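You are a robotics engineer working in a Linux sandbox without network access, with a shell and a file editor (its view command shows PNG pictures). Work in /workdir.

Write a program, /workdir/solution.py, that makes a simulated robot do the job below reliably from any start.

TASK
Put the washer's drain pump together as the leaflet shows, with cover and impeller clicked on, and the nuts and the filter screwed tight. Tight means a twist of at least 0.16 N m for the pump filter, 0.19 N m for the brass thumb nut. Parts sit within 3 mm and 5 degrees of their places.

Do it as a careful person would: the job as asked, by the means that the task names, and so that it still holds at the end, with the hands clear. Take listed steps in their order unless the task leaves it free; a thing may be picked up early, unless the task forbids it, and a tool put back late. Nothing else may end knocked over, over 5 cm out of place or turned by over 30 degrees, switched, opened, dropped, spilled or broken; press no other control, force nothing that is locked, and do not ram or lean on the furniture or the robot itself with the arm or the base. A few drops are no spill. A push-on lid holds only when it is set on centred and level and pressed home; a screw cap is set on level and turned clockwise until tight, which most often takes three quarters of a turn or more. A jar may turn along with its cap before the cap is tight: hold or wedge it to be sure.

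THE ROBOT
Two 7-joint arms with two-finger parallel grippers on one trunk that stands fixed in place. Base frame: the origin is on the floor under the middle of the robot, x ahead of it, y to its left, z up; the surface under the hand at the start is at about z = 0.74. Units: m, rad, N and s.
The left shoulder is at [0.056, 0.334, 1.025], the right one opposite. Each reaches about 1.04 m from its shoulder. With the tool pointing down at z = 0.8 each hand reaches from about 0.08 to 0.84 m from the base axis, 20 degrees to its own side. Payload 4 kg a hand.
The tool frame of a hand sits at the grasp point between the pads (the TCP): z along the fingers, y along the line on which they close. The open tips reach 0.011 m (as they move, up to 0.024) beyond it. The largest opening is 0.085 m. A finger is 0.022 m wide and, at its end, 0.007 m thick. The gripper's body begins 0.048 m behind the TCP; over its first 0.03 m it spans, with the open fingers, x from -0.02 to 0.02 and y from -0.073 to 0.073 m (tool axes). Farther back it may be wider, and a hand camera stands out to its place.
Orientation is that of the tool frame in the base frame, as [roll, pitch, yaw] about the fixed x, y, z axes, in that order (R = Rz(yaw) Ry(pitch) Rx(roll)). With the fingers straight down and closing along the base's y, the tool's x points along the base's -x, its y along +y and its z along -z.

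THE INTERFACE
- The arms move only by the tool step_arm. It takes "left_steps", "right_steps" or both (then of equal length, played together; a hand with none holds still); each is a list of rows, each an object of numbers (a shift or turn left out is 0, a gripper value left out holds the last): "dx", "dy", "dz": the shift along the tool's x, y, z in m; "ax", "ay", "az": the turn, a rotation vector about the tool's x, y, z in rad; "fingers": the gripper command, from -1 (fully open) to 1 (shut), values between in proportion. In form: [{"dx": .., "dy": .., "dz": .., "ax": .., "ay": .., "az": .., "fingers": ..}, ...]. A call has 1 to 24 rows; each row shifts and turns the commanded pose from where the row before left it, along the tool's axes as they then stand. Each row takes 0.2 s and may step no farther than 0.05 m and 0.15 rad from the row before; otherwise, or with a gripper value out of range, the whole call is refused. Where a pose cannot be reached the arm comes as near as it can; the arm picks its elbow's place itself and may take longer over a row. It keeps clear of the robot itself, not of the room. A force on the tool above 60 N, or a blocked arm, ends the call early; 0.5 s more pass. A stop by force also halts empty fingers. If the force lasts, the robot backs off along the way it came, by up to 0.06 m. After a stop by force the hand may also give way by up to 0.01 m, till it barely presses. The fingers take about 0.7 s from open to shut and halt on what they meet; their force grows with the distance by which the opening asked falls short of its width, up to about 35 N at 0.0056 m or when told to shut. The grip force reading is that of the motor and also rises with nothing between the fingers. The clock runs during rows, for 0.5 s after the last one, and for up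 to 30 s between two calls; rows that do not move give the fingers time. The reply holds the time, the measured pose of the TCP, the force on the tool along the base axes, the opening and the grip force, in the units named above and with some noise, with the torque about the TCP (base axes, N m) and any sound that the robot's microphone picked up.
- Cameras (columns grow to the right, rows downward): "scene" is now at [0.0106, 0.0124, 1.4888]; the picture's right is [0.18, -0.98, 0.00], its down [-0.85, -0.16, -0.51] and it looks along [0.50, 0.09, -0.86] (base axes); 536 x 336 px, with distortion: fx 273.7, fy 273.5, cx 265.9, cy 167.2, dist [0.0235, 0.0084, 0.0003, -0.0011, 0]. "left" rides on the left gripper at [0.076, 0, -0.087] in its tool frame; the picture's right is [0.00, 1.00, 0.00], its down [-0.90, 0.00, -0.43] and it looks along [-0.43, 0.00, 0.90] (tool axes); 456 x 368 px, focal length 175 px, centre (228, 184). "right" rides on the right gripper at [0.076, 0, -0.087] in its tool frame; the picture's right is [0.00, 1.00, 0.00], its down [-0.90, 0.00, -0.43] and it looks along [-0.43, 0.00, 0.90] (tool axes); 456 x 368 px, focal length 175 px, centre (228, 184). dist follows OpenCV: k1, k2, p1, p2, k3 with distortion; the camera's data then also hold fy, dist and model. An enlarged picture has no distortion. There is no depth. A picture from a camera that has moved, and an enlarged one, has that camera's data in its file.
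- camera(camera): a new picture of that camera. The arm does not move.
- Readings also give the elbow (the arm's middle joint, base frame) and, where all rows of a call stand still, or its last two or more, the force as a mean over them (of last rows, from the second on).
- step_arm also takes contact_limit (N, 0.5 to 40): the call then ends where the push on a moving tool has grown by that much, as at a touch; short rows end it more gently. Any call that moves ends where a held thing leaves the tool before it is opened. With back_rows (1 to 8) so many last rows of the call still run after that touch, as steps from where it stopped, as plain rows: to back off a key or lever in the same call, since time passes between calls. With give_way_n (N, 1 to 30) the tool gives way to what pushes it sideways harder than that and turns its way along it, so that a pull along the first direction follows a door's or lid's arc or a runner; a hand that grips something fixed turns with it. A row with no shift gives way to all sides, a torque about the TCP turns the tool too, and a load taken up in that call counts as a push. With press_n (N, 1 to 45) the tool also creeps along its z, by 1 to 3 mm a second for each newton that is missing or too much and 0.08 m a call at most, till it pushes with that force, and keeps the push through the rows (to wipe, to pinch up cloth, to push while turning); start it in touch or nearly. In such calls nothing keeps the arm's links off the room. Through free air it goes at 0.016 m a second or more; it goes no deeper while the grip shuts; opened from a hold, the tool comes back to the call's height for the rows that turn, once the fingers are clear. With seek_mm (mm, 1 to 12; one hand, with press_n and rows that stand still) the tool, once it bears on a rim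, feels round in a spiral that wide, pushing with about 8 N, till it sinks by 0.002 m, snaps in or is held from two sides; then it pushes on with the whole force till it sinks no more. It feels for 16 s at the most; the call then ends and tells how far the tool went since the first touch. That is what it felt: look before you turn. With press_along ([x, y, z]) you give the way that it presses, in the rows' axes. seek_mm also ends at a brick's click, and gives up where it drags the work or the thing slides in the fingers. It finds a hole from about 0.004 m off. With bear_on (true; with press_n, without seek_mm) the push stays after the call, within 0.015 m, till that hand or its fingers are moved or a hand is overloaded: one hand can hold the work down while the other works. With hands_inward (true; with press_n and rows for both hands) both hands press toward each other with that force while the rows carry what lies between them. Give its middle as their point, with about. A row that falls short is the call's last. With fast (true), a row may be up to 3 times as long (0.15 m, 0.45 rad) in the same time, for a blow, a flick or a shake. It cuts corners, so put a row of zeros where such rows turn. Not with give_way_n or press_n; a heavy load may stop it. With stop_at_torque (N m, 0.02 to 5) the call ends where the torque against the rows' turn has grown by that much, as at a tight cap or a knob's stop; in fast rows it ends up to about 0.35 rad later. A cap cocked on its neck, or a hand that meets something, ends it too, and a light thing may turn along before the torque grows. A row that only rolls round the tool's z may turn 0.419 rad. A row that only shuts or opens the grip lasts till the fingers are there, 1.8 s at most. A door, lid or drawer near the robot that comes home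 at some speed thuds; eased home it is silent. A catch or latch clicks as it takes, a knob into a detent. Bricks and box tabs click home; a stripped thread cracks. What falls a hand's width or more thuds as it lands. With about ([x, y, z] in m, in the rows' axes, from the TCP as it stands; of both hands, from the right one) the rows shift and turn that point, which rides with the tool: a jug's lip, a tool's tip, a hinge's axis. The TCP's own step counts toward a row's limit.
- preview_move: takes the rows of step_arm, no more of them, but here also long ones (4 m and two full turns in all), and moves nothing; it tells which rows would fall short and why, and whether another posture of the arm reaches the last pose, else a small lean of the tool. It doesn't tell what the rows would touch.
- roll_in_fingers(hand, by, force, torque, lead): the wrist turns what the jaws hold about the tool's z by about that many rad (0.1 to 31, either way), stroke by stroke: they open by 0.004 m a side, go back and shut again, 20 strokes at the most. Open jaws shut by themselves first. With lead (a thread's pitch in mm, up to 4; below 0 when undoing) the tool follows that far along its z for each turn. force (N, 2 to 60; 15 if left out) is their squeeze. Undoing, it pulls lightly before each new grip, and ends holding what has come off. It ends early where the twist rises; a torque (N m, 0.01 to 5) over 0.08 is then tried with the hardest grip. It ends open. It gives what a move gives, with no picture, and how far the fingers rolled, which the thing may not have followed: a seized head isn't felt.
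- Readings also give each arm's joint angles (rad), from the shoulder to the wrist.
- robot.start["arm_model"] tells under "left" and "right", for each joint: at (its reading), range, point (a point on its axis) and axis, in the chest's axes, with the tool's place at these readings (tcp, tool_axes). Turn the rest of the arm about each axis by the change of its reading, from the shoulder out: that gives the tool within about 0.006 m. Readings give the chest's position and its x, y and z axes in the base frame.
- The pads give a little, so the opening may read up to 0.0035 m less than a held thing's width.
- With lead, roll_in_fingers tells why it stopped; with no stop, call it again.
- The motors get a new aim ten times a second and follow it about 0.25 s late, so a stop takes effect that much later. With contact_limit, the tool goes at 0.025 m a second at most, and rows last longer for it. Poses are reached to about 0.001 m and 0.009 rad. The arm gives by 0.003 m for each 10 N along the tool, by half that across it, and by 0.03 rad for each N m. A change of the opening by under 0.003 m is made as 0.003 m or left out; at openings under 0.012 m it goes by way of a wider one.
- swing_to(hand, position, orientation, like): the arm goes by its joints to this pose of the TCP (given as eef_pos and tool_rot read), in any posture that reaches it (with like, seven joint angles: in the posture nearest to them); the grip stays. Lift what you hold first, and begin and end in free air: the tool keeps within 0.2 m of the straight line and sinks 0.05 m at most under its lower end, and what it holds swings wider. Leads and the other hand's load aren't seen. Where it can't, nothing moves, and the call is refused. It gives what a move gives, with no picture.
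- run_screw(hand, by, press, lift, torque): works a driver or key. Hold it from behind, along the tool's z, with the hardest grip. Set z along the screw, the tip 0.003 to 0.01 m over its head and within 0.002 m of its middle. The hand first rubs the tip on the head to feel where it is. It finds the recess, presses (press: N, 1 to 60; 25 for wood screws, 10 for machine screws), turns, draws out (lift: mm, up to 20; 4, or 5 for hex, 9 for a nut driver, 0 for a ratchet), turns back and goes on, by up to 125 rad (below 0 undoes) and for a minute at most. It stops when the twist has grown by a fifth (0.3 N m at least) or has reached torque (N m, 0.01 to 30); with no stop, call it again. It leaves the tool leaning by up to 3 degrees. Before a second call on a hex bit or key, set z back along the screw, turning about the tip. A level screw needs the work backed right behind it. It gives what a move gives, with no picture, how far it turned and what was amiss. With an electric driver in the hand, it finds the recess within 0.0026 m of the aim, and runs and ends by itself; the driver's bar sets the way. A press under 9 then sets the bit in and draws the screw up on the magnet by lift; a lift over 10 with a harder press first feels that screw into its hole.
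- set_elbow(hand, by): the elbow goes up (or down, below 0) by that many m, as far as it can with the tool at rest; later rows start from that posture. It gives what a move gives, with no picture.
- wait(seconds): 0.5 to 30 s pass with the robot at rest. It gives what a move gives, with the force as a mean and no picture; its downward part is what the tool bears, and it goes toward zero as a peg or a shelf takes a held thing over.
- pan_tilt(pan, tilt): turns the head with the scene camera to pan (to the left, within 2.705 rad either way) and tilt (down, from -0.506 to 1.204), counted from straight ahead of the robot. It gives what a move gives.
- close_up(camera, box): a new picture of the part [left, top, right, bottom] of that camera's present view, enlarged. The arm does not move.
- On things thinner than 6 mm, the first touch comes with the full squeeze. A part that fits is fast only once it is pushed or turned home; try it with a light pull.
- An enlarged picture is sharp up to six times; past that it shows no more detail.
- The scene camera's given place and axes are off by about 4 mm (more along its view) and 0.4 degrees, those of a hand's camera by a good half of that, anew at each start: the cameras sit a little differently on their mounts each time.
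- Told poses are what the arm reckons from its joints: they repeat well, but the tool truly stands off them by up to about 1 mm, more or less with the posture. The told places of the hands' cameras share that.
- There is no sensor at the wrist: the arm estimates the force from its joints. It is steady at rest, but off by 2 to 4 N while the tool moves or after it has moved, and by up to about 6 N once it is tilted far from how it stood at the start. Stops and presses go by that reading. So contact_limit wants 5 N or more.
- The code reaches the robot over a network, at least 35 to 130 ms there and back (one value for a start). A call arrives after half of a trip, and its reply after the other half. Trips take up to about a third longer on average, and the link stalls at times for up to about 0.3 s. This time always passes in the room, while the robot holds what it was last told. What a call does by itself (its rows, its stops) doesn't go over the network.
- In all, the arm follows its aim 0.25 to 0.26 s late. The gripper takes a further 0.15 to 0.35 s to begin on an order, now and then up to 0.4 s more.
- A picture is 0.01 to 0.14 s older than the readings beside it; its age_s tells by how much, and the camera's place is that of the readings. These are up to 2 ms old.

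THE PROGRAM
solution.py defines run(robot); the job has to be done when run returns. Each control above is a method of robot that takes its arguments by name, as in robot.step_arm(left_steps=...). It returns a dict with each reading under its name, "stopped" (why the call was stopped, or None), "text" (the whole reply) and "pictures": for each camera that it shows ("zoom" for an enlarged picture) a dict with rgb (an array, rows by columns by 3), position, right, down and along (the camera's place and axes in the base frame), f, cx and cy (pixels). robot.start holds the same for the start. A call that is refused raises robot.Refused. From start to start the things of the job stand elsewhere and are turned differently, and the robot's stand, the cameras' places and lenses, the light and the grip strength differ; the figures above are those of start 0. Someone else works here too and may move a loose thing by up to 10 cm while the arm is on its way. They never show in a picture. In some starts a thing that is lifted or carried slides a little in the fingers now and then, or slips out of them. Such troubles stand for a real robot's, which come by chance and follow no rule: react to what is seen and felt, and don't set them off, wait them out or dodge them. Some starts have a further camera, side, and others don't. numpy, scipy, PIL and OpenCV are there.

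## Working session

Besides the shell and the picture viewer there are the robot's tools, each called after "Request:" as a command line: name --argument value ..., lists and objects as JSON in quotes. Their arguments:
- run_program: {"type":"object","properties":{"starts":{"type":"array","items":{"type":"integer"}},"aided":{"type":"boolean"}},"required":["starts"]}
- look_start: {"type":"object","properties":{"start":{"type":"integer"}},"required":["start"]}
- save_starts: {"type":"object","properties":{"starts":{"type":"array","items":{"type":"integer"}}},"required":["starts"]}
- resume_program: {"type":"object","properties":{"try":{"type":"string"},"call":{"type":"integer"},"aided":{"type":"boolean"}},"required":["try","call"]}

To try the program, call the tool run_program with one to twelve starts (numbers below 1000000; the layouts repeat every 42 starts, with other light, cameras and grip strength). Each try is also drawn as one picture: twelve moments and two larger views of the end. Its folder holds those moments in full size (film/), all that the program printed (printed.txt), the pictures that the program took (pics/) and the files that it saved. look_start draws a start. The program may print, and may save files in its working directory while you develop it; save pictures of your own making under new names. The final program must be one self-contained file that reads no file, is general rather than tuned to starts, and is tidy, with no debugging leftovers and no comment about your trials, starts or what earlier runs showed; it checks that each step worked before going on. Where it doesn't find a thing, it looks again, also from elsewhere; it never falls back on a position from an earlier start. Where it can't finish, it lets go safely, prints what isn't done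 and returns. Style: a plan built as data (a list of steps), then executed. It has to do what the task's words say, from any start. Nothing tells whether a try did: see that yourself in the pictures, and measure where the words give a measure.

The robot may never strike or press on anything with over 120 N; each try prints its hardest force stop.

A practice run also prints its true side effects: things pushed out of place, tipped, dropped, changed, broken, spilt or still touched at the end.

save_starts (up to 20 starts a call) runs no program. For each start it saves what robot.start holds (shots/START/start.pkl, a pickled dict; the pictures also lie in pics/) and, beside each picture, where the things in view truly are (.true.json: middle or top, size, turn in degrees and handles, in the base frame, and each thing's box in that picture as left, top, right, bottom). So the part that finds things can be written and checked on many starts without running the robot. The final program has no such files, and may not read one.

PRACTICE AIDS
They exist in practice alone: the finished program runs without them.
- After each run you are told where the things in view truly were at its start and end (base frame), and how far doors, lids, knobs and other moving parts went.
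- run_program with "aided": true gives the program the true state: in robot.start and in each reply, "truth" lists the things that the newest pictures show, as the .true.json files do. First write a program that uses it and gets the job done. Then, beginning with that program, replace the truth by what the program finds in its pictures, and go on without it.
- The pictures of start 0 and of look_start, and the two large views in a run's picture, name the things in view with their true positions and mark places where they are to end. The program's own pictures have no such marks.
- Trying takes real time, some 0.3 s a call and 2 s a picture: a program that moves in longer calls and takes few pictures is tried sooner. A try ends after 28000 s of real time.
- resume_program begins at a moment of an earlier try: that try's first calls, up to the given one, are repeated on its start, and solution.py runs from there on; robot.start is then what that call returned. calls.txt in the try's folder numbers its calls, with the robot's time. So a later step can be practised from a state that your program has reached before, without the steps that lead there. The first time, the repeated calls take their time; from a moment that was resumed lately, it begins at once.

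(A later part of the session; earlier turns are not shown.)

```bash
cd /workdir/dev; cat head.py vis.py
```

```text
from contextlib import contextmanager
from copy import copy
from dataclasses import dataclass, replace
from functools import lru_cache

import cv2
import numpy as np
from numpy.linalg import inv
from scipy.spatial.transform import Rotation

X, Y, Z = np.eye(3)


def unit(v):
    v = np.asarray(v, float)
    return v / np.maximum(np.linalg.norm(v, axis=-1, keepdims=True), 1e-12)


def frame(position=(0, 0, 0), turn=(0, 0, 0)):
    """A 4 x 4 pose from a position and a rotation vector or matrix."""
    pose = np.eye(4)
    turn = np.asarray(turn, float)
    pose[:3, :3] = turn if turn.ndim == 2 else Rotation.from_rotvec(turn).as_matrix()
    pose[:3, 3] = position
    return pose


def carry(pose, points):
    return np.asarray(points, float) @ pose[:3, :3].T + pose[:3, 3]


def rotvec(pose):
    return Rotation.from_matrix(pose[:3, :3]).as_rotvec()


def yaw(pose):
    return np.arctan2(pose[1, 0], pose[0, 0])


def tilt(pose):
    """How far a thing is from standing upright."""
    return np.arccos(np.clip(pose[2, 2], -1, 1))


def slant(pose):
    """How far the tool is from pointing down."""
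    return np.pi - tilt(pose)


def slab(start, way, low, high):
    way = np.where(np.abs(way) < 1e-9, 1e-9, way)
    a, b = (low - start) / way, (high - start) / way
    return np.minimum(a, b), np.maximum(a, b)


class Box:
    def __init__(self, x, y, z, bevel=0.0, at=None):
        self.low, self.high = np.array([x, y, z], float).T
        self.bevel, self.at = bevel, np.eye(4) if at is None else at

    def edges(self, eye, pitch):
        """Points of the edges, each with its tangent and the normals of its two faces."""
        low, high = self.low + self.bevel, self.high - self.bevel
        for i in range(3):
            j, k = (i + 1) % 3, (i + 2) % 3
            count = max(1, int((high[i] - low[i]) / pitch + 0.31))
            for sj in (-1, 1):
                for sk in (-1, 1):
                    points = np.zeros((count, 3))
                    points[:, i] = low[i] + (np.arange(count) + 0.5) / count * (high[i] - low[i])
                    points[:, j] = high[j] if sj > 0 else low[j]
                    points[:, k] = high[k] if sk > 0 else low[k]
                    yield points, np.eye(3)[i], sj * np.eye(3)[j], sk * np.eye(3)[k]

    def depth(self, start, way):
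        """The share of each way that runs inside the solid."""
        rind = 0.15 + 0.35 * self.bevel
        near, far = slab(start, way, self.low + rind, self.high - rind)
        return np.minimum(far.min(1), 1) - np.maximum(near.max(1), 0)

    def distance(self, points):
        out = np.maximum(self.low - points, points - self.high)
        return np.linalg.norm(np.maximum(out, 0), axis=1) + np.minimum(out.max(1), 0)


class Tube:
    def __init__(self, radius, z, bevel=0.0, bore=0.0, at=None):
        self.radius, self.z, self.bore = radius, z, bore
        self.bevel, self.at = bevel, np.eye(4) if at is None else at

    def edges(self, eye, pitch):
        low, high = self.z[0] + self.bevel, self.z[1] - self.bevel
        for radius, side in ((self.radius - self.bevel, 1), (self.bore + self.bevel, -1))[:2 if self.bore else 1]:
            count = max(16, int(2 * np.pi * radius / pitch + 0.31))
            angle = np.arange(count) * 2 * np.pi / count
            out = np.column_stack([np.cos(angle), np.sin(angle), 0 * angle])
            for height, face in ((low, -Z), (high, Z)):
                yield radius * out + height * Z, np.cross(Z, out), side * out, face
        count = max(1, int((high - low) / pitch + 0.31))
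        heights = low + (np.arange(count) + 0.5) / count * (high - low)
        spread = np.arccos(min(1.0, self.radius / max(np.hypot(*eye[:2]), 1e-6)))
        for side in (-1, 1):
            angle = np.arctan2(eye[1], eye[0]) + side * spread
            out = np.array([np.cos(angle), np.sin(angle), 0])
            across = np.cross(Z, out) * 0.01
            yield (self.radius - self.bevel) * out + heights[:, None] * Z, Z, out + across, out - across

    def depth(self, start, way):
        rind = 0.15 + 0.35 * self.bevel
        a = np.maximum((way[:, :2] ** 2).sum(1), 1e-12)
        middle = -(start[:, :2] * way[:, :2]).sum(1) / a
        miss = (start[:, :2] ** 2).sum(1) - a * middle ** 2
        near, far = np.clip(slab(start[:, 2], way[:, 2], self.z[0] + rind, self.z[1] - rind), 0, 1)

        def within(radius):
            half = np.sqrt(np.maximum(radius ** 2 - miss, 0) / a)
            return np.maximum(np.minimum(far, middle + half) - np.maximum(near, middle - half), 0)
        return within(self.radius - rind) - (within(self.bore + rind) if self.bore else 0)

    def distance(self, points):
        radius = np.hypot(points[:, 0], points[:, 1])
        out = np.column_stack([np.maximum(radius - self.radius, self.bore - radius if self.bore else -np.inf),
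                               np.maximum(self.z[0] - points[:, 2], points[:, 2] - self.z[1])])
        return np.linalg.norm(np.maximum(out, 0), axis=1) + np.minimum(out.max(1), 0)


def shifted(solid, pose):
    twin = copy(solid)
    twin.at = pose @ solid.at
    return twin


@lru_cache(maxsize=400)
def skin(solids):
    """Points along all edges of the solids."""
    eyes = [1000 * way for way in (X, Y, -X, -Y)]
    return np.concatenate([carry(solid.at, edge[0]) for solid in solids
                           for eye in eyes[:4 if isinstance(solid, Tube) else 1] for edge in solid.edges(eye, 5.0)])


def outline(solids, eye, pitch):
    """Edge points seen from eye, their tangents, and their kinds: 0 turned away, 1 crease, 2 contour."""
    found = []
    for solid in solids:
        local = carry(inv(solid.at), eye)
        rows = [np.broadcast_arrays(*edge) for edge in solid.edges(local, pitch)]
        points, tangents, one, two = (np.concatenate(column) for column in zip(*rows))
        sight = unit(local - points - solid.bevel * unit(one + two))
        a, b = (one * sight).sum(1, keepdims=True), (two * sight).sum(1, keepdims=True)
        contour = a * b < 0
        points = points + solid.bevel * unit(np.where(contour, np.abs(b) * one + np.abs(a) * two, one + two))
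        found.append((carry(solid.at, points), tangents @ solid.at[:3, :3].T,
                      np.where(contour, 2, a > 0).ravel()))
    return [np.concatenate(column) for column in zip(*found)]


def hidden(points, eye, bodies):
    """Which points are covered by the bodies, given as (solids, pose)."""
    covered = np.zeros(len(points), bool)
    way = eye - points
    for solids, pose in bodies:
        for solid in solids:
            back = inv(pose @ solid.at)
            covered |= solid.depth(carry(back, points), way @ back[:3, :3].T) > 1e-4
    return covered


class View:
    """A picture with the pose of its camera."""

    def __init__(self, picture, correction=np.eye(4), covers=()):
        self.covers = covers
        axes = np.column_stack([picture[name] for name in ("right", "down", "along")])
        self.told = frame(1000 * np.asarray(picture["position"]), Rotation.from_matrix(axes).as_matrix())
        self.pose = self.told @ correction
        self.f, self.centre = picture["f"], np.array([picture["cx"], picture["cy"]]) - 0.5
        self.rgb = np.asarray(picture["rgb"], np.float32)
        self.size = np.array(self.rgb.shape[1::-1])
        self.soft = cv2.GaussianBlur(16 * np.sqrt(self.rgb + 6), (0, 0), 0.8)

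    @property
    def eye(self):
        return self.pose[:3, 3]

    def project(self, points):
        local = (np.asarray(points) - self.eye) @ self.pose[:3, :3]
        return self.f * local[..., :2] / np.maximum(local[..., 2:], 1) + self.centre

    def on_level(self, pixels, height):
        """Where the rays through the pixels meet a level plane."""
        flat = (np.asarray(pixels, float) - self.centre) / self.f
        way = np.concatenate([flat, np.ones_like(flat[..., :1])], -1) @ self.pose[:3, :3].T
        return self.eye + way * (height - self.eye[2]) / np.minimum(way[..., 2:], -1e-3)

    def shows(self, pixels, margin=3):
        return ((pixels > margin) & (pixels < self.size - 1 - margin)).all(-1)

    def sample(self, image, pixels):
        pixels = pixels.astype(np.float32)
        return cv2.remap(image, pixels[..., 0], pixels[..., 1], cv2.INTER_LINEAR, borderMode=cv2.BORDER_REPLICATE)

    def normals(self, points, tangents):
        along = unit(self.project(points + 0.1 * tangents) - self.project(points))
        return np.column_stack([-along[:, 1], along[:, 0]])

    def steps(self, pixels, normals, reach):
        """The colour steps within reach along each normal: their offsets and strengths (0 to 1)."""
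        offsets = np.arange(-reach - 2, reach + 3)
        along = np.column_stack([normals[:, 1], -normals[:, 0]])
        lines = pixels[:, None] + offsets[:, None] * normals[:, None]
        colour = sum(self.sample(self.soft, lines + shift * along[:, None]) for shift in (-1.5, 0, 1.5)) / 3
        slope = np.linalg.norm(colour[:, 2:] - colour[:, :-2], axis=2) / 2
        before, here, after = slope[:, :-2], slope[:, 1:-1], slope[:, 2:]
        peak = (here > before) & (here >= after) & self.shows(lines[:, 2:-2], 1)
        where = offsets[2:-2] + np.where(peak, (after - before) / np.maximum(4 * here - 2 * before - 2 * after, 1e-6), 0)
        return where, peak * here ** 2 / (here ** 2 + 6.0 ** 2)

    def grain(self, blur):
        """How strongly, and in which direction, edges run at each pixel (doubled angle, two channels)."""
        gx, gy = (cv2.Sobel(self.soft, cv2.CV_32F, 1 - i, i, scale=0.125) for i in (0, 1))
        xx, xy, yy = (gx * gx).sum(2), (gx * gy).sum(2), (gy * gy).sum(2)
        field = np.dstack([xx - yy, 2 * xy]) / (xx + yy + 6.0 ** 2)[..., None]
        return cv2.GaussianBlur(field, (0, 0), blur) * max(1.0, 0.7 * blur)

    def scale_at(self, point):
        """Pixels to the millimetre at a point."""
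        return self.f / max((point - self.eye) @ self.pose[:3, 2], 1.0)


class Wire:
    """Straight edges, given by their ends, that cover nothing."""
    bevel, at = 0.0, np.eye(4)

    def __init__(self, *lines):
        self.lines = np.array(lines, float)

    def edges(self, eye, pitch):
        for start, end in self.lines:
            count = max(2, int(np.linalg.norm(end - start) / pitch + 0.31))
            yield start + (np.arange(count)[:, None] + 0.5) / count * (end - start), unit(end - start), Z, -Z

    def depth(self, start, way):
        return np.zeros(len(start))

    def distance(self, points):
        return np.full(len(points), np.inf)


def seen_edges(solids, pose, view, others, pitch):
    """The edge points that the view should show, their tangents and their weights."""
    points, tangents, kinds = outline(solids, carry(inv(pose), view.eye), pitch)
    points = carry(pose, points)
    keep = (kinds > 0) & view.shows(view.project(points))
    keep[keep] = ~hidden(points[keep], view.eye, [(solids, pose), *view.covers, *others])
    return points[keep], tangents[keep] @ pose[:3, :3].T, np.where(kinds[keep] == 2, 1.0, 0.3)


def search(solids, poses, shifts, view, step, others=(), count=4):
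    """Of all poses, each moved by all shifts, a few unlike ones that lie best on the picture's edges."""
    field = view.grain(max(0.6, 0.6 * step * view.scale_at(poses[0][:3, 3])))
    scores = np.full((len(poses), len(shifts)), -np.inf)
    for pose, row in zip(poses, scores):
        points, tangents, weights = seen_edges(solids, pose, view, others, max(1.5, step))
        if len(points) < 10:
            continue
        nx, ny = view.normals(points, tangents).T
        wanted = np.column_stack([nx * nx - ny * ny, 2 * nx * ny]) * weights[:, None] / weights.sum()
        row[:] = (view.sample(field, view.project(points + shifts[:, None])) * wanted).sum((1, 2))
    found, least = [], 0.5 * scores.max()
    while not found or len(found) < count and scores.max() > least:
        pose, shift = (items[index] for items, index in zip((poses, shifts), divmod(scores.argmax(), len(shifts))))
        found.append(frame(shift) @ pose)
        alike = (np.array(poses)[:, :3, :3] * pose[:3, :3]).sum((1, 2)) > 1 + 2 * np.cos(0.5)
        scores[np.ix_(alike, np.linalg.norm(shifts - shift, axis=1) < 4.5 * step)] = -np.inf
    return found


def fit(solids, pose, views, pivot, slack, others=(), reach=2.0):
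    """Pull a model onto the edges of the views, starting within about reach of them.

    slack tells how far it may shift along and turn about the axes of pivot.
    Returns the pose and the share of the model's edges that the pictures show.
    """
    change, stiffness = np.zeros(6), np.diag(1 / np.square(slack))
    now, share = pose, 0.0
    for width in reach * np.array([1, 0.7, 0.5, 0.35, 0.25, 0.15, 0.1, 0, 0]):
        normal, pull, met, total = stiffness.copy(), -stiffness @ change, 0.0, 1e-9
        for view in views:
            scale = view.scale_at(now[:3, 3])
            points, tangents, weights = seen_edges(solids, now, view, others, max(0.8, 4 / scale))
            if len(points) < 10:
                continue
            pixels, normals = view.project(points), view.normals(points, tangents)
            sigma = max(width * scale, 0.2 * scale, 0.8)
            offsets, strength = view.steps(pixels, normals, int(3 * sigma) + 1)
            belief = strength * np.exp(-0.5 * (offsets / sigma) ** 2)
            sure = belief.sum(1)
            error = (belief * offsets).sum(1) / np.maximum(sure, 1e-9)
            motions = [np.broadcast_to(axis, points.shape) for axis in pivot[:3, :3].T]
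            motions += [np.cross(axis, points - pivot[:3, 3]) for axis in pivot[:3, :3].T]
            slopes = np.column_stack([((view.project(points + 1e-4 * motion) - pixels) * normals).sum(1) / 1e-4
                                      for motion in motions])
            trust = weights * sure / (sure + 0.15) * 12 / weights.sum() / max(0.12 * scale, 0.3) ** 2
            normal += slopes.T @ (slopes * trust[:, None])
            pull += slopes.T @ (error * trust)
            met += (weights * np.minimum(2 * belief.max(1), 1)).sum()
            total += weights.sum()
        change += np.linalg.solve(normal, pull)
        now, share = pivot @ frame(change[:3], change[3:]) @ inv(pivot) @ pose, met / total
    return now, share


def best_fit(starts, fitter):
    """The best of the fits from several starting poses, the first if none is clearly better."""
    fits = [fitter(pose) for pose in starts]
    best = max(fits, key=lambda found: found[1])
    return best if best[1] > fits[0][1] + 0.03 else fits[0]
```

```bash
cd /workdir/dev; cat shapes.py sight.py
```

```text
TABLE = 740.0
STUD_Y = 67.0
COIL_X = -55.9
WIDEST = 85.0                       # the opening of the fingers
SAG = 0.55                          # how far a press leaves the arm's aim past the tool, for each newton
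WRIST = 310.0                       # from the TCP back to the wrist
SHORTEST, LONGEST = 300.0, 722.0    # from the shoulder to the wrist
MOST_ROLL = np.radians(135)         # of the hand, either way from pointing its camera outward


def both_sides(make):
    return [solid for side in (1, -1) for solid in make(side)]


def span(side, near, far):
    return sorted((side * near, side * far))


@dataclass(frozen=True)
class Hold:
    """A way to grip a thing."""
    width: float
    height: float       # of the middle of the hold
    past: float         # how far the finger tips reach past that
    turns: tuple = ()   # about z, at which the fingers may close, if not at any
    aside: float = 0.0  # how far from the axis it is
    leans: bool = True  # whether the tool may lean against the axis
    endwise: bool = False   # whether the fingers close along the axis instead of across it


@dataclass(frozen=True, eq=False)
class Kind:
    """What a thing looks like. Its origin is the middle of its underside, its axes are the pump's."""
    name: str
    solids: list
    folds: int      # how often it looks the same in a full turn; 0 if it is round
    tint: tuple     # log brightness, log red to green, log blue to green, against the table
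    spread: tuple   # how far these vary
    patch: tuple    # inner and outer radius and height of the patch that has this tint
    radius: float
    holds: tuple = ()   # the first is for fitting it, all are for moving it
    rests: tuple = (np.eye(4),)
    clarity: float = 1.0    # how well its edges show
    reversible: bool = False    # whether it is the same either way up


# The pump body: x points away from the coil, y along the studs, z through the well.
BOARD = Box((-84.6, 44.6), (-79.4, 79.4), (0, 17.6), 0.7)
LEDGES = (0, 18, 45, 62)    # the heights at which something can come to rest there
BODY = Kind("pump body", [
    BOARD,
    Box((-73.9, -37.4), (-27, 27), (17.6, 25.7), 0.5),
    Box((-69.6, -42.2), (-20.8, 20.8), (24, 43.7), 1.5),
    Tube(20, (17.6, 54), bore=11.4),
    Tube(33.8, (53.9, 59.7), 0.4, bore=17.5),
    Tube(22.3, (59, 63.6), 0.4, bore=17.5),
] + both_sides(lambda side: [
    Box((-33.8, 17.9), span(side, 19.1, 33), (17.6, 45.7), 0.2),
    Box((-10.5, 10.5), span(side, 30, 77.4), (54, 59.7), 1.0),
    Tube(8.6, (17.6, 55), at=frame((0, side * STUD_Y, 0))),
    Tube(8.8, (59, 68.2), 0.4, at=frame((0, side * STUD_Y, 0))),
    Tube(2.7, (67.5, 89.3), 0.7, at=frame((0, side * STUD_Y, 0))),
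]), 1, (-0.3, 0.28, -0.16), (0.6, 0.09, 0.09), (35, 85, 18), 95)

RIM = [(14.3, 21.3, 0), (-14.3, 21.3, 0), (-14.3, -21.3, 0), (14.3, -21.3, 0)]
COVER = Kind("coil cover", [Box((-17.25, 17.25), (-24.25, 24.25), (0, 21.9), 0.5), Wire(*zip(RIM, np.roll(RIM, 1, 0)))],
             2, (-0.5, -0.4, 0.68), (0.7, 0.25, 0.25), (0, 18, 15), 30,
             (Hold(49, 14, 8, (0, 180)), Hold(49, 11, 8, (0, 180)), Hold(35, 11, 8, (90, 270))))

ROTOR = Kind("magnet rotor", [Tube(9.9, (0, 23.7), 0.6), Tube(2.95, (23, 54), 0.6)],
             0, (-1.1, 0.07, 0.14), (0.4, 0.12, 0.12), (0, 9, 14), 14, (Hold(6, 48, 7), Hold(20, 13, 7)))

GUIDE = Kind("shaft guide", [Tube(15.95, (0, 5.55), 0.4, bore=3.4), Tube(8.4, (4.4, 15.8), 0.4, bore=3.4)],
             0, (0.12, 0.1, 0.14), (0.2, 0.07, 0.07), (0, 15, 6), 17,
             (Hold(17, 13, 2.5, leans=False), Hold(17, 12, 5), Hold(17, 11, 7), Hold(32, 3, 7)), clarity=0.75)

IMPELLER = Kind("impeller", [Tube(7.5, (0, 16.1), 0.3), Box((-18.8, 18.8), (-1.45, 1.45), (0, 14.8), 0.3),
                             Box((-1.45, 1.45), (-18.8, 18.8), (0, 14.8), 0.3), Tube(3.2, (0, 0.05))],
                4, (-1.1, 1.25, 0.1), (0.7, 0.35, 0.18), (0, 10, 11), 19,
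                (Hold(27, 9, 6, (45, 135, 225, 315)),))

RING = Kind("seal ring", [Tube(28.8, (0, 8), 0.3, bore=23.2)],
            0, (-0.6, 0.8, -0.38), (0.6, 0.3, 0.22), (23, 29, 6), 30, (Hold(8, 6, 2.7, aside=24.8),),
            reversible=True)

HOUSING = Kind("pump housing", [
    Tube(27.9, (0, 71.1), 0.5, bore=22.9),
    Tube(10.5, (26, 45.6), 0.5, at=frame((0, -7.5, 19.9), -np.pi / 2 * Y)),
    Tube(16.9, (23.5, 45.7), 0.5, at=frame((0, 0, 40.4), np.pi / 2 * Y)),
] + both_sides(lambda side: [
    Box((-10.8, 10.8), span(side, 24, 77.9), (0, 5), 0.3),
    Tube(3.15, (4.95, 5.05), at=frame((0, side * STUD_Y, 0))),
]), 1, (-0.3, 0.07, 0.15), (0.7, 0.07, 0.08), (0, 34, 36), 60,
    (Hold(56, 65, 6.5), Hold(56, 62, 13), Hold(56, 45, 13), Hold(56, 20, 13)))

NUT = Kind("brass thumb nut", [Tube(12, (3.8, 13.5), 0.3, bore=3.8), Tube(9.1, (0, 5), 0.3)],
           0, (-0.4, 0.36, -0.9), (0.8, 0.22, 0.35), (0, 11, 11), 13, (Hold(24.6, 9, 6), Hold(24.6, 6, 5.5)))

# The filter lies on the rims of its cage and its cap, with its grip at any angle.
FILTER = Kind("pump filter", [Tube(19.65, (0, 35.8), 0.3), Tube(21.95, (34.6, 47.3), 0.5),
                              Tube(28.7, (46, 51.8), 0.7), Box((-24.6, 24.6), (-5.9, 5.9), (50, 69.6), 1.5)],
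              2, (-0.7, -0.7, 0.13), (0.8, 0.3, 0.12), (0, 24, 26), 42,
              (Hold(57.8, 49.2, 10), Hold(39.5, 21, 9), Hold(39.5, 10, 9), Hold(70, 35, 6, endwise=True)),
              rests=tuple(frame((-35, 0, 19.4), np.radians(79) * Y) @ frame(turn=roll * Z)
                          for roll in np.radians(range(0, 180, 30))))

# The edges of the open finger pads, in the tool frame.
PADS = both_sides(lambda side: [Wire(
    [(-10.1, side * 42.55, -16), (-10.1, side * 42.55, 5)], [(-5, side * 42.55, 11), (7, side * 42.55, 11)],
    [(11.9, side * 44, -25), (11.9, side * 44, 4)], [(11.9, side * 49.1, -25), (11.9, side * 49.1, 4)],
    [(10.8, side * 43.5, 9), (10.8, side * 48, 9)])])


def tip_reach(gap):
    """How far the finger tips stand beyond the TCP."""
    return np.sqrt(57.5 ** 2 - (gap / 2 - 5.6) ** 2) - 33.2


@lru_cache(maxsize=None)
def gripper(gap):
    """The hand in its tool frame."""
    half, tip = gap / 2, tip_reach(gap)
    swing = np.arcsin((half - 5.6) / 57.5) - np.arcsin(37 / 57.5)
    knuckle = (30.6, -83.5) + 31.7 * np.array([np.cos(swing + 0.12), -np.sin(swing + 0.12)])

    def bar(side, start, end, width):
        way = np.subtract(end, start) * (side, 1)
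        at = frame((0, side * start[0], start[1]), np.arctan2(way[1], way[0]) * X)
        return Box((-width / 2, width / 2), (-3, np.linalg.norm(way) + 3), (-6, 6), at=at)
    return both_sides(lambda side: [
        Box((-7, 7), span(side, half, half + 7.5), (tip - 5, tip)),
        Box((-11, 11), span(side, half, half + 7.5), (tip - 37.5, tip - 2)),
        bar(side, (half + 7, tip - 22), (half + 25.5, tip - 51), 22),
        bar(side, (half + 25.5, tip - 51), knuckle, 22),
        bar(side, (13.2, -77.5), (half + 7.5, tip - 44.5), 39),
    ]) + [Box((-20, 20), (-38, 38), (-90, -62)), Box((-60, 38), (-43, 43), (-130, -74)), Tube(47, (-330, -120))]


CAMERA = Box((38, 100), (-28, 28), (-130, -70))
CELL = 2.0
GRID = np.stack(np.meshgrid(np.arange(240, 880, CELL), np.arange(-640, 640, CELL), indexing="ij"), -1)


def silhouette(view, bodies):
    """The pixels that the bodies cover."""
    mask = np.zeros(view.rgb.shape[:2], np.uint8)
    for solids, pose in bodies:
        for solid in solids:
            points = carry(pose, skin((solid,)))
            points = points[(points - view.eye) @ view.pose[:3, 2] > 10]
            if len(points) > 2:
                cv2.fillConvexPoly(mask, cv2.convexHull(view.project(points).round().astype(np.int32)), 1)
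    return cv2.dilate(mask, np.ones((3, 3))) > 0


def tints(view):
    """Each pixel's brightness and colour against those of the table around it, and how like the table it is."""
    red, green, blue = np.log(cv2.GaussianBlur(view.rgb, (0, 0), 0.7) + 8).transpose(2, 0, 1)
    tint = np.dstack([green, red - green, blue - green])
    table = (red < green) & (blue < green - 0.02) & (green > np.median(green) - 0.7)
    if table.mean() < 0.05:
        return tint * 0, np.zeros(green.shape, np.float32)
    relative = tint - np.median(tint[table], axis=0)
    for _ in range(2):
        weight = (np.abs(relative) < (0.4, 0.06, 0.07)).all(2).astype(np.float32)[..., None] + 1e-4
        known = np.where(weight > 0.5, tint, tint - relative)
        relative = tint - cv2.blur(known * weight, (91, 91)) / cv2.blur(weight, (91, 91))[..., None]
    return relative, np.exp(-0.5 * ((relative[..., 1:] / 0.06) ** 2).sum(2)).astype(np.float32)


def ring_mean(image, known, inner, outer):
    """The mean of the known values in a ring around each cell of the grid; what is unknown weighs little."""
    steps = np.arange(-int(outer / CELL), int(outer / CELL) + 1) * CELL
    distance = np.hypot(*np.meshgrid(steps, steps))
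    kernel = ((distance >= inner) & (distance <= outer)).astype(np.float32)
    kernel /= kernel.sum()
    return cv2.filter2D(image * known, -1, kernel) / np.maximum(cv2.filter2D(known, -1, kernel), 0.6)


def likely_spots(kind, view, bodies, crowded=0.0):
    """Where the colours of a view suggest such a thing: (score, point), the best first.

    crowded tells how much a place counts that is on or next to something else.
    """
    relative, bare = tints(view)
    likeness = np.exp(-0.5 * (((relative - kind.tint) / kind.spread) ** 2).sum(2)).astype(np.float32) * (1 - bare)
    inner, outer, height = kind.patch
    pixels = view.project(np.dstack([GRID, np.full(GRID.shape[:2], TABLE + height)]))
    likeness *= np.where(silhouette(view, bodies), crowded, 1).astype(np.float32)
    free = (~silhouette(view, view.covers if crowded else [*view.covers, *bodies])).astype(np.float32)
    known = view.sample(free, pixels) * view.shows(pixels, 1).astype(np.float32)
    score = ring_mean(view.sample(likeness, pixels), known, inner, outer)
    score *= np.maximum(ring_mean(view.sample(bare, pixels), known, kind.radius + 5, 1.2 * kind.radius + 14), crowded)
    spots = []
    while len(spots) < 3 and score.max() > 0.08:
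        best = GRID.reshape(-1, 2)[score.argmax()]
        spots.append((score.max(), np.array([*best, TABLE])))
        score[np.linalg.norm(GRID - best, axis=2) < 2 * outer] = 0
    return spots


def level_shifts(reach, step):
    steps = np.arange(-int(reach / step), int(reach / step) + 1) * step
    return np.array([(x, y, 0) for x in steps for y in steps if np.hypot(x, y) <= reach])


def turns(folds, step):
    """The turns about z that make a thing look different, about step apart."""
    if not folds:
        return [np.eye(4)]
    return [frame(turn=angle * Z) for angle in np.linspace(0, 2 * np.pi / folds, int(2 * np.pi / folds / step), False)]


def fit_level(kind, pose, view, bodies, reach=2.0):
    """Fit a thing that stands on something level."""
    lean = 0.002 if abs(tilt(pose) - tilt(kind.rests[0])) < 0.03 else 0.03
    slack = [10, 10, 0.5, lean, lean, 0.2 if kind.folds or tilt(pose) > 0.3 else 1e-4]
    pose, share = fit(kind.solids, pose, [view], frame(pose[:3, 3]), slack, bodies, reach)
    if len(kind.rests) > 1:
        rolls = search(kind.solids, [pose @ turn for turn in turns(kind.folds, 0.1)], np.zeros((1, 3)), view, 1.0, bodies)
        pose, share = fit(kind.solids, rolls[0], [view], frame(pose[:3, 3]), slack, bodies, 1.0)
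    return pose, share


def recognise(kind, spot, view, bodies):
    """The pose of a thing that rests near a spot, and the share of its edges that the view shows."""
    step = 1 + kind.radius / 30
    upright = len(kind.rests) == 1
    poses = [frame(spot) @ turn @ rest for turn in turns(kind.folds if upright else 1, 3 * step / kind.radius)
             for rest in kind.rests]
    starts = search(kind.solids, poses, level_shifts(10 + 0.45 * kind.radius, step), view, step, bodies)
    return best_fit(starts, lambda pose: fit_level(kind, pose, view, bodies, 1.5 * step))


def footing(kind, pose):
    """The point under the middle of a thing that is level with its lowest point."""
    return np.array([*carry(pose, kind.patch[2] * Z)[:2], carry(pose, skin(tuple(kind.solids)))[:, 2].min()])


def resting(kind, turn, spot):
    """The pose of a thing that is so turned and has its footing at the spot."""
    return frame(spot - footing(kind, turn)) @ turn


def settled(kind, pose):
    """The pose, trued up where it is nearly upright, on its side or upside down, and nearly on the table."""
    lean = min((slope - tilt(pose) for slope in (0, tilt(kind.rests[0]) or np.pi / 2, np.pi)), key=abs)
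    turn = frame(turn=lean * unit(np.cross(Z, pose[:3, 2]))) @ pose if abs(lean) < 0.2 else pose
    spot = footing(kind, pose)
    return resting(kind, turn, (*spot[:2], TABLE) if spot[2] < TABLE + 5 else spot)


def recognise_fallen(kind, spots, views, bodies):
    """The pose of a thing that lies any way up near one of the spots, and the share of its edges that the views show."""
    size = np.linalg.norm(skin(tuple(kind.solids)) - kind.patch[2] * Z, axis=1).max()
    step = 0.08 * size
    tumbles = [frame(turn=way * Z) @ frame(turn=slope * Y) @ turn
               for slope in np.radians(range(0, 90 if kind.reversible else 181, 15))
               for way in np.linspace(0, 2 * np.pi, max(1, round(24 * np.sin(slope))), False)
               for turn in turns(kind.folds, 0.26)]
    shifts = level_shifts(20 + 0.3 * size, step)
    starts = [pose for spot in spots for pose in search(
        kind.solids, [resting(kind, turn, spot) for turn in tumbles], shifts, views[0], step, bodies, 12)]

    def refine(pose):
        for reach in (2 * step, 1.5):
            pivot = frame(carry(pose, kind.patch[2] * Z))
            pose, share = fit(kind.solids, pose, views, pivot, [size / 3] * 3 + [0.3] * 3, bodies, reach)
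        return pose, share

    def evidence(found):
        edges = sum(seen_edges(kind.solids, found[0], view, bodies, 1.0)[2].sum() for view in views)
        return (found[1] - 0.5 * kind.clarity) * edges
    fits = [found for found in map(refine, starts) if TABLE - 6 < footing(kind, found[0])[2] < spots[-1][2] + 15]
    return max(fits, key=evidence, default=(starts[0], 0.0))


def in_sight(kind, pose, view, bodies):
    """The share of a thing's outline that is neither covered nor outside the picture."""
    points, _, kinds = outline(kind.solids, carry(inv(pose), view.eye), 3.0)
    points = carry(pose, points[kinds > 0])
    points = points[~hidden(points, view.eye, [(kind.solids, pose)])]
    return np.mean(view.shows(view.project(points)) & ~hidden(points, view.eye, [*view.covers, *bodies]))
```

```bash
cd /workdir/dev; cat hand.py bench.py
```

```text
ROW = ("dx", "dy", "dz", "ax", "ay", "az")


class Trouble(Exception):
    """A move or a check went wrong."""


def wrap(angle, period=2 * np.pi):
    return (angle + period / 2) % period - period / 2


def attitude(heading, lean=(0, 0, 0)):
    """The tool pointing down with its camera toward heading, then leant by a rotation vector."""
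    return frame(turn=lean) @ frame(turn=heading * Z) @ frame(turn=np.pi * X)


def raised(pose, height):
    return frame(height * Z) @ pose


def rows_through(poses):
    """The rows of step_arm that lead from the first pose through the others."""
    changes = [inv(before) @ after for before, after in zip(poses, poses[1:])]
    return [dict(zip(ROW, map(float, [*change[:3, 3] / 1000, *rotvec(change)])))
            for change in changes]


class Hand:
    """One arm with its gripper and its camera."""

    def __init__(self, robot, side):
        self.robot, self.side = robot, side
        start = robot.start
        self.read(start)
        self.aim, self.snapped = self.pose, False
        self.shoulder = 1000 * np.add(start["chest position"], start["arm_model"][side]["point"][1])
        first = View(start["pictures"][side])
        self.mount, self.correction = inv(self.pose) @ first.told, np.eye(4)
        self.f, self.size, self.calibrated = first.f, first.size, False

    def read(self, reply):
        position, angles, force, torque, gap = (np.array(reply[f"{self.side}_{name}"]) for name in (
            "eef_pos", "tool_rot", "contact_force", "torque", "finger_gap"))
        self.pose = frame(1000 * position, Rotation.from_euler("xyz", angles).as_matrix())
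        self.force, self.torque, self.gap = force, torque, 1000 * float(gap)
        return reply

    def step(self, rows, **options):
        """Play rows. Returns the reply of the last call, which tells why it stopped, if it did."""
        for first in range(0, len(rows), 24):
            try:
                reply = self.read(self.robot.step_arm(**{self.side + "_steps": rows[first:first + 24]}, **options))
            except self.robot.Refused as refusal:
                raise Trouble(f"a move was refused: {refusal}")
            self.snapped |= "snap" in reply["text"]
            short = reply["stopped"] or "out of reach" in reply["text"]
            if short:
                break
        if "press_n" in options and "seek_mm" not in options:
            self.aim = raised(self.pose, -SAG * options["press_n"])
        elif short:
            self.aim = self.pose
        else:
            for row in rows:
                change = [row.get(name, 0) for name in ROW]
                self.aim = self.aim @ frame(1000 * np.array(change[:3]), change[3:])
        return reply

    def follow(self, stops, stride, **options):
        """Move the aim of the arm along straight lines through the poses."""
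        poses = [self.aim]
        for stop in stops:
            poses += self.path(poses[-1], stop, stride)
        return self.step(rows_through(poses), **options)

    def angles(self, pose):
        """The heading and lean of a pose, and the way from the shoulder to the wrist."""
        axis = np.cross(-Z, pose[:3, 2])
        lean = unit(axis) * np.arctan2(np.linalg.norm(axis), -pose[2, 2])
        camera = (frame(turn=-lean) @ pose)[:3, 0]
        arm = carry(pose, -WRIST * Z) - self.shoulder
        outward = np.arctan2(arm[1], arm[0])
        return outward + wrap(np.arctan2(camera[1], camera[0]) - outward), lean, arm

    def strain(self, pose):
        """How near a pose is to the limits of the arm's length and the wrist's roll: 1 at the limit."""
        heading, _, arm = self.angles(pose)
        length = np.linalg.norm(arm)
        return max(abs(heading - np.arctan2(arm[1], arm[0])) / MOST_ROLL, 1 + (length - LONGEST) / 150,
                   1 + (SHORTEST - length) / 150)

    def path(self, start, end, stride=45.0, turn=0.14):
        """Poses along a straight line, rolling the way that keeps the wrist within its range."""
        (heading, lean, _), (last_heading, last_lean, _) = self.angles(start), self.angles(end)
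        way = end[:3, 3] - start[:3, 3]
        angle = abs(last_heading - heading) + np.linalg.norm(last_lean - lean)
        count = int(max(np.linalg.norm(way) / stride, angle / turn)) + 1
        return [frame(start[:3, 3] + share * way) @ attitude(heading + share * (last_heading - heading),
                                                             lean + share * (last_lean - lean))
                for share in np.arange(1, count + 1) / count]

    def can_pass(self, *stops):
        """Whether the arm can follow straight lines through the poses."""
        poses = [self.pose]
        for stop in stops:
            poses += self.path(poses[-1], stop, 400, 1.2)
        try:
            return "every row is in reach" in self.robot.preview_move(**{self.side + "_steps": rows_through(poses)})["text"]
        except self.robot.Refused:
            return False

    def go(self, *stops, stride=45.0):
        stopped = self.follow(stops, stride)["stopped"]
        if stopped:
            raise Trouble(f"the {self.side} hand was stopped: {stopped}")
        miss = inv(stops[-1]) @ self.pose
        if np.linalg.norm(miss[:3, 3]) > 30 or np.linalg.norm(rotvec(miss)) > 0.15:
            raise Trouble(f"the {self.side} hand did not get where it was to go")
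        miss = inv(self.aim) @ self.pose
        trust = 0.4 if np.linalg.norm(miss[:3, 3]) < 1.5 else 1.0
        self.aim = self.aim @ frame(trust * miss[:3, 3], trust * rotvec(miss))

    def settle(self, goal):
        """Go to a pose and work off what the joints miss it by."""
        for _ in range(3):
            self.go(goal, stride=15)
            if np.abs(goal[:3, 3] - self.pose[:3, 3]).max() < 0.7:
                break

    def feel(self, goal, force, stride=4.0):
        """Go toward a pose until something pushes back. Returns how far above the pose that was."""
        stopped = self.follow([goal], stride, contact_limit=force)["stopped"]
        return self.pose[2, 3] - goal[2, 3] if stopped else 0.0

    def press(self, force, **options):
        """Bear straight down with a force."""
        self.step([{}] * 5, press_n=force, press_along=[float(-share) for share in self.pose[2, :3]], **options)

    def lift(self, height):
        """Go straight up from where the tool is, even if its aim lies deeper."""
        goal = raised(self.pose, height)
        self.go(goal)
        if np.linalg.norm((goal - self.pose)[:3, 3]) > 2:
            self.go(goal)

    def open(self, gap):
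        self.step([{"fingers": float(np.clip(1 - 2 * gap / WIDEST, -1, 1))}])

    def holds(self, width):
        return abs(self.gap - width) < 4

    def swing(self, goal):
        """Go to a pose by the joints, into the posture that the arm works in."""
        angles = Rotation.from_matrix(goal[:3, :3]).as_euler("xyz")
        try:
            self.read(self.robot.swing_to(hand=self.side, position=list(goal[:3, 3] / 1000), orientation=list(angles),
                                          like=[0, 0.4, 0, 1.6, 0, 1.2, 0]))
        except self.robot.Refused as refusal:
            raise Trouble(f"a swing was refused: {refusal}")
        self.aim = self.pose

    def zoom(self, middle, share):
        """A picture of that share of the camera's view, as nearly around a pixel as the view allows."""
        half = self.size / 2 * share
        middle = np.clip(middle, half, self.size - half)
        box = [int(round(edge)) for edge in (*(middle - half), *(middle + half))]
        picture = self.robot.close_up(camera=self.side, box=box)["pictures"]["zoom"]
        return View(picture, self.correction, [(gripper(round(self.gap)), self.pose)])

    def look(self, points):
        """A picture that is enlarged to show just the points."""
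        local = carry(inv(self.pose @ self.mount @ self.correction), points)
        pixels = np.clip(self.f * local[:, :2] / np.maximum(local[:, 2:], 1) + self.size / 2, 0, self.size)
        low, high = pixels.min(0), pixels.max(0)
        return self.zoom((low + high) / 2, np.clip(((high - low + 16) / self.size).max(), 1 / 6, 1))

    def overviews(self):
        """Two pictures of what lies ahead of the fingers, whose black would upset the exposure."""
        return [self.zoom((column, 0), 0.57) for column in (0, self.size[0])]

    def calibrate(self):
        """Find where the camera really sits from how it sees the open pads."""
        view = self.look(carry(self.pose, [(x, y, z) for x in (-14, 16) for y in (-53, 53) for z in (-20, 16)]))
        view.covers = ()
        shifts = np.concatenate([level_shifts(8, 0.7) + depth * Z for depth in np.arange(-9, 10, 1.5)])
        pose = search(PADS, [self.pose], shifts @ view.pose[:3, :3].T, view, 0.8)[0]
        pose, share = fit(PADS, pose, [view], view.pose, [3, 3, 4, 0.001, 0.001, 0.004], reach=1.0)
        if share > 0.8:
            self.correction, self.calibrated = inv(view.told) @ self.pose @ inv(pose) @ view.pose, True
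# Where the hands look from, as x and y for the left hand; the right one mirrors them.
LOOKOUTS = [(600, 220), (400, 220), (500, 400), (520, 40), (680, 300), (300, 260)]
LOOKOUT_HEIGHT = 960.0
READY, PARK = (400, 300, 1000), (380, 430, 1000)


@dataclass(eq=False)
class Thing:
    kind: Kind
    pose: np.ndarray = None
    seated: bool = False
    doubted: bool = False   # whether it may have fallen over

    def points(self, pose=None):
        return carry(self.pose if pose is None else pose, skin(tuple(self.kind.solids)))


def around(spot, radius, height):
    return spot + np.array([(x, y, z) for x in (-radius, radius) for y in (-radius, radius) for z in (0, height)])


class Bench:
    """The two hands and what is known of the things before them."""

    def __init__(self, robot, kinds):
        self.hands = [Hand(robot, side) for side in ("left", "right")]
        self.body = Thing(BODY, seated=True)
        self.things = [self.body] + [Thing(kind) for kind in kinds]
        self.overviews = []

    def known(self, *but):
        return [thing for thing in self.things if thing.pose is not None and thing not in but]

    def bodies(self, *but):
        return [(thing.kind.solids, thing.pose) for thing in self.known(*but)]

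    def room(self, pose, gap, *but):
        """How far a hand at this pose stays from the table and the things, up to 15 mm."""
        points = carry(pose, skin((*gripper(round(gap)), CAMERA)))
        least = min(15.0, 5 * (points[:, 2].min() - TABLE))
        for thing in self.known(*but):
            own = thing.points()
            near = points[((points > own.min(0) - 15) & (points < own.max(0) + 15)).all(1)]
            for solid in thing.kind.solids if len(near) else ():
                least = min(least, solid.distance(carry(inv(thing.pose @ solid.at), near)).min())
        # The leaflet leans somewhere behind the pump, so the hand keeps from reaching past its work.
        line = max(self.body.pose[0, 3] + 140, pose[0, 3] + 40)
        return min(least, (line + 0.3 * (points[:, 2] - TABLE) - points[:, 0]).min())

    def above(self, pose, load=None, grip=None):
        """The pose, raised until the hand and its load clear everything."""
        top = max([thing.points()[:, 2].max() for thing in self.known(load)] + [TABLE + 90])
        lowest = carry(pose, skin(tuple(gripper(20))))[:, 2].min()
        if load and grip is not None:
            lowest = min(lowest, load.points(pose @ inv(grip))[:, 2].min())
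        return raised(pose, max(0.0, top + 12 - lowest))

    def route(self, hand, start, end, load=None, grip=None):
        """Poses that lead up, across and down, high enough for a hand that turns on its way."""
        tops = [self.above(pose, load, grip) for pose in (start, end)]
        more = max((self.above(pose, load, grip) - pose)[2, 3] for pose in hand.path(*tops, 1000, 0.4))
        return [*(raised(pose, more) for pose in tops), end]

    def make_way(self, hand, *goals):
        for other in self.hands:
            if other is not hand and any(np.linalg.norm((other.pose - goal)[:2, 3]) < 430 for goal in goals):
                self.park(other)

    def travel(self, hand, goal, load=None, grip=None):
        """Go up, across and down, once the other hand is out of the way."""
        self.make_way(hand, goal)
        stops, stride = self.route(hand, hand.pose, goal, load, grip), 25 if load else 45
        if slant(hand.pose) > 0.1:
            hand.go(stops.pop(0), stride=stride)
        hand.go(*stops, stride=stride)

    def station(self, hand, x, y, z):
        return frame((x, np.sign(hand.shoulder[1]) * y, z)) @ attitude(0)

    def park(self, hand):
        goal = self.station(hand, *PARK)
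        if np.linalg.norm(goal[:3, 3] - hand.pose[:3, 3]) > 20:
            hand.go(*self.route(hand, hand.pose, goal))

    def unwind(self, hand):
        """Draw a hand back and bring its arm into the working posture, which leaning the tool can undo."""
        goal = self.station(hand, *READY)
        self.make_way(hand, goal)
        hand.follow(self.route(hand, hand.pose, frame(goal[:3, 3], hand.pose[:3, :3])), 45)
        hand.swing(goal)

    def absorb(self, part, seat):
        """Count a finished part as a piece of the pump."""
        body = self.body
        solids = [shifted(solid, inv(body.pose) @ seat) for solid in part.kind.solids]
        body.kind = replace(body.kind, solids=body.kind.solids + solids)
        self.things.remove(part)

    def candidates(self, kind, views, least, crowded=0.0):
        """The spots that look like such a thing, the likeliest first, short of the leaflet."""
        line = np.inf if self.body.pose is None else self.body.pose[0, 3] + 220
        spots = [spot for view in views for spot in likely_spots(kind, view, self.bodies(), crowded)]
        return [spot for score, spot in sorted(spots, key=lambda spot: -spot[0]) if score > least and spot[0] < line]

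    def spot(self, hand):
        """Find what is missing in the hand's present view."""
        overviews = hand.overviews()
        self.overviews += overviews
        for thing in sorted(self.things, key=lambda thing: -thing.kind.radius):
            if thing.pose is not None:
                continue
            kind = thing.kind
            for spot in self.candidates(kind, overviews, 0.22)[:3]:
                view = hand.look(around(spot, 1.3 * kind.radius + 12, 2 * kind.patch[2]))
                pose, share = recognise(kind, spot, view, self.bodies())
                if share > 0.65 * kind.clarity and in_sight(kind, pose, view, self.bodies()) > 0.75:
                    thing.pose = pose
                    break

    def survey(self):
        """Look from one place after another until everything is found."""
        self.overviews = []
        for x, y in LOOKOUTS:
            for hand in self.hands:
                if len(self.known()) == len(self.things):
                    return
                self.travel(hand, self.station(hand, x, y, LOOKOUT_HEIGHT))
                hand.open(WIDEST)
                if not hand.calibrated:
                    hand.calibrate()
                self.spot(hand)

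    def viewpoints(self, spot, part):
        """The hand that looks at a spot most easily, and two poses to look from, leaning outward if it is far."""
        ways = []
        for hand in self.hands:
            outward = unit((spot - hand.shoulder) * (1, 1, 0))
            for lean in (0, 0.2, 0.4, 0.6):
                for heading in np.arctan2(outward[1], outward[0]) + np.radians(range(-90, 91, 30)):
                    middle = frame(spot - 150 * lean * outward) @ attitude(heading, lean * np.cross(outward, Z))
                    poses = [raised(self.above(middle @ frame((-70, side, 0)), part), 25) for side in (-75, 75)]
                    ways.append((max(0.8, *map(hand.strain, poses)) + 0.1 * lean + abs(heading) / 100, hand, poses))
        return min(ways, key=lambda way: way[0])[1:]

    def examine(self, part, spot):
        """Find how a part lies near a spot, whichever way up, from two close views. Returns whether it is there."""
        kind, others = part.kind, self.bodies(part)
        hand, poses = self.viewpoints(spot, part)
        hand.open(WIDEST)
        views = []
        for pose in poses:
            self.travel(hand, pose)
            views.append(hand.look(around(spot, 1.3 * kind.radius + 35, 70)))
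        views.sort(key=lambda view: hidden(around(spot, kind.radius, 20), view.eye, others).sum())
        on_board = BOARD.distance(carry(inv(self.body.pose), [spot]))[0] < 20
        pose, share = recognise_fallen(kind, [spot + level * Z for level in (LEDGES if on_board else [0])], views, others)
        if share < 0.6 * kind.clarity or max(in_sight(kind, pose, view, others) for view in views) < 0.6:
            return False
        part.pose = settled(kind, pose)
        return True

    def hunt(self, part):
        """Look for a part that may have fallen: where it was last seen, then wherever its colours show."""
        spots = [] if part.pose is None else [np.array([*footing(part.kind, part.pose)[:2], TABLE])]
        part.pose, part.doubted = None, False
        for spot in self.candidates(part.kind, self.overviews, 0.08, 0.4):
            if all(np.linalg.norm(spot - other) > 25 for other in spots):
                spots.append(spot)
        return any(self.examine(part, spot) for spot in spots[:8])
```

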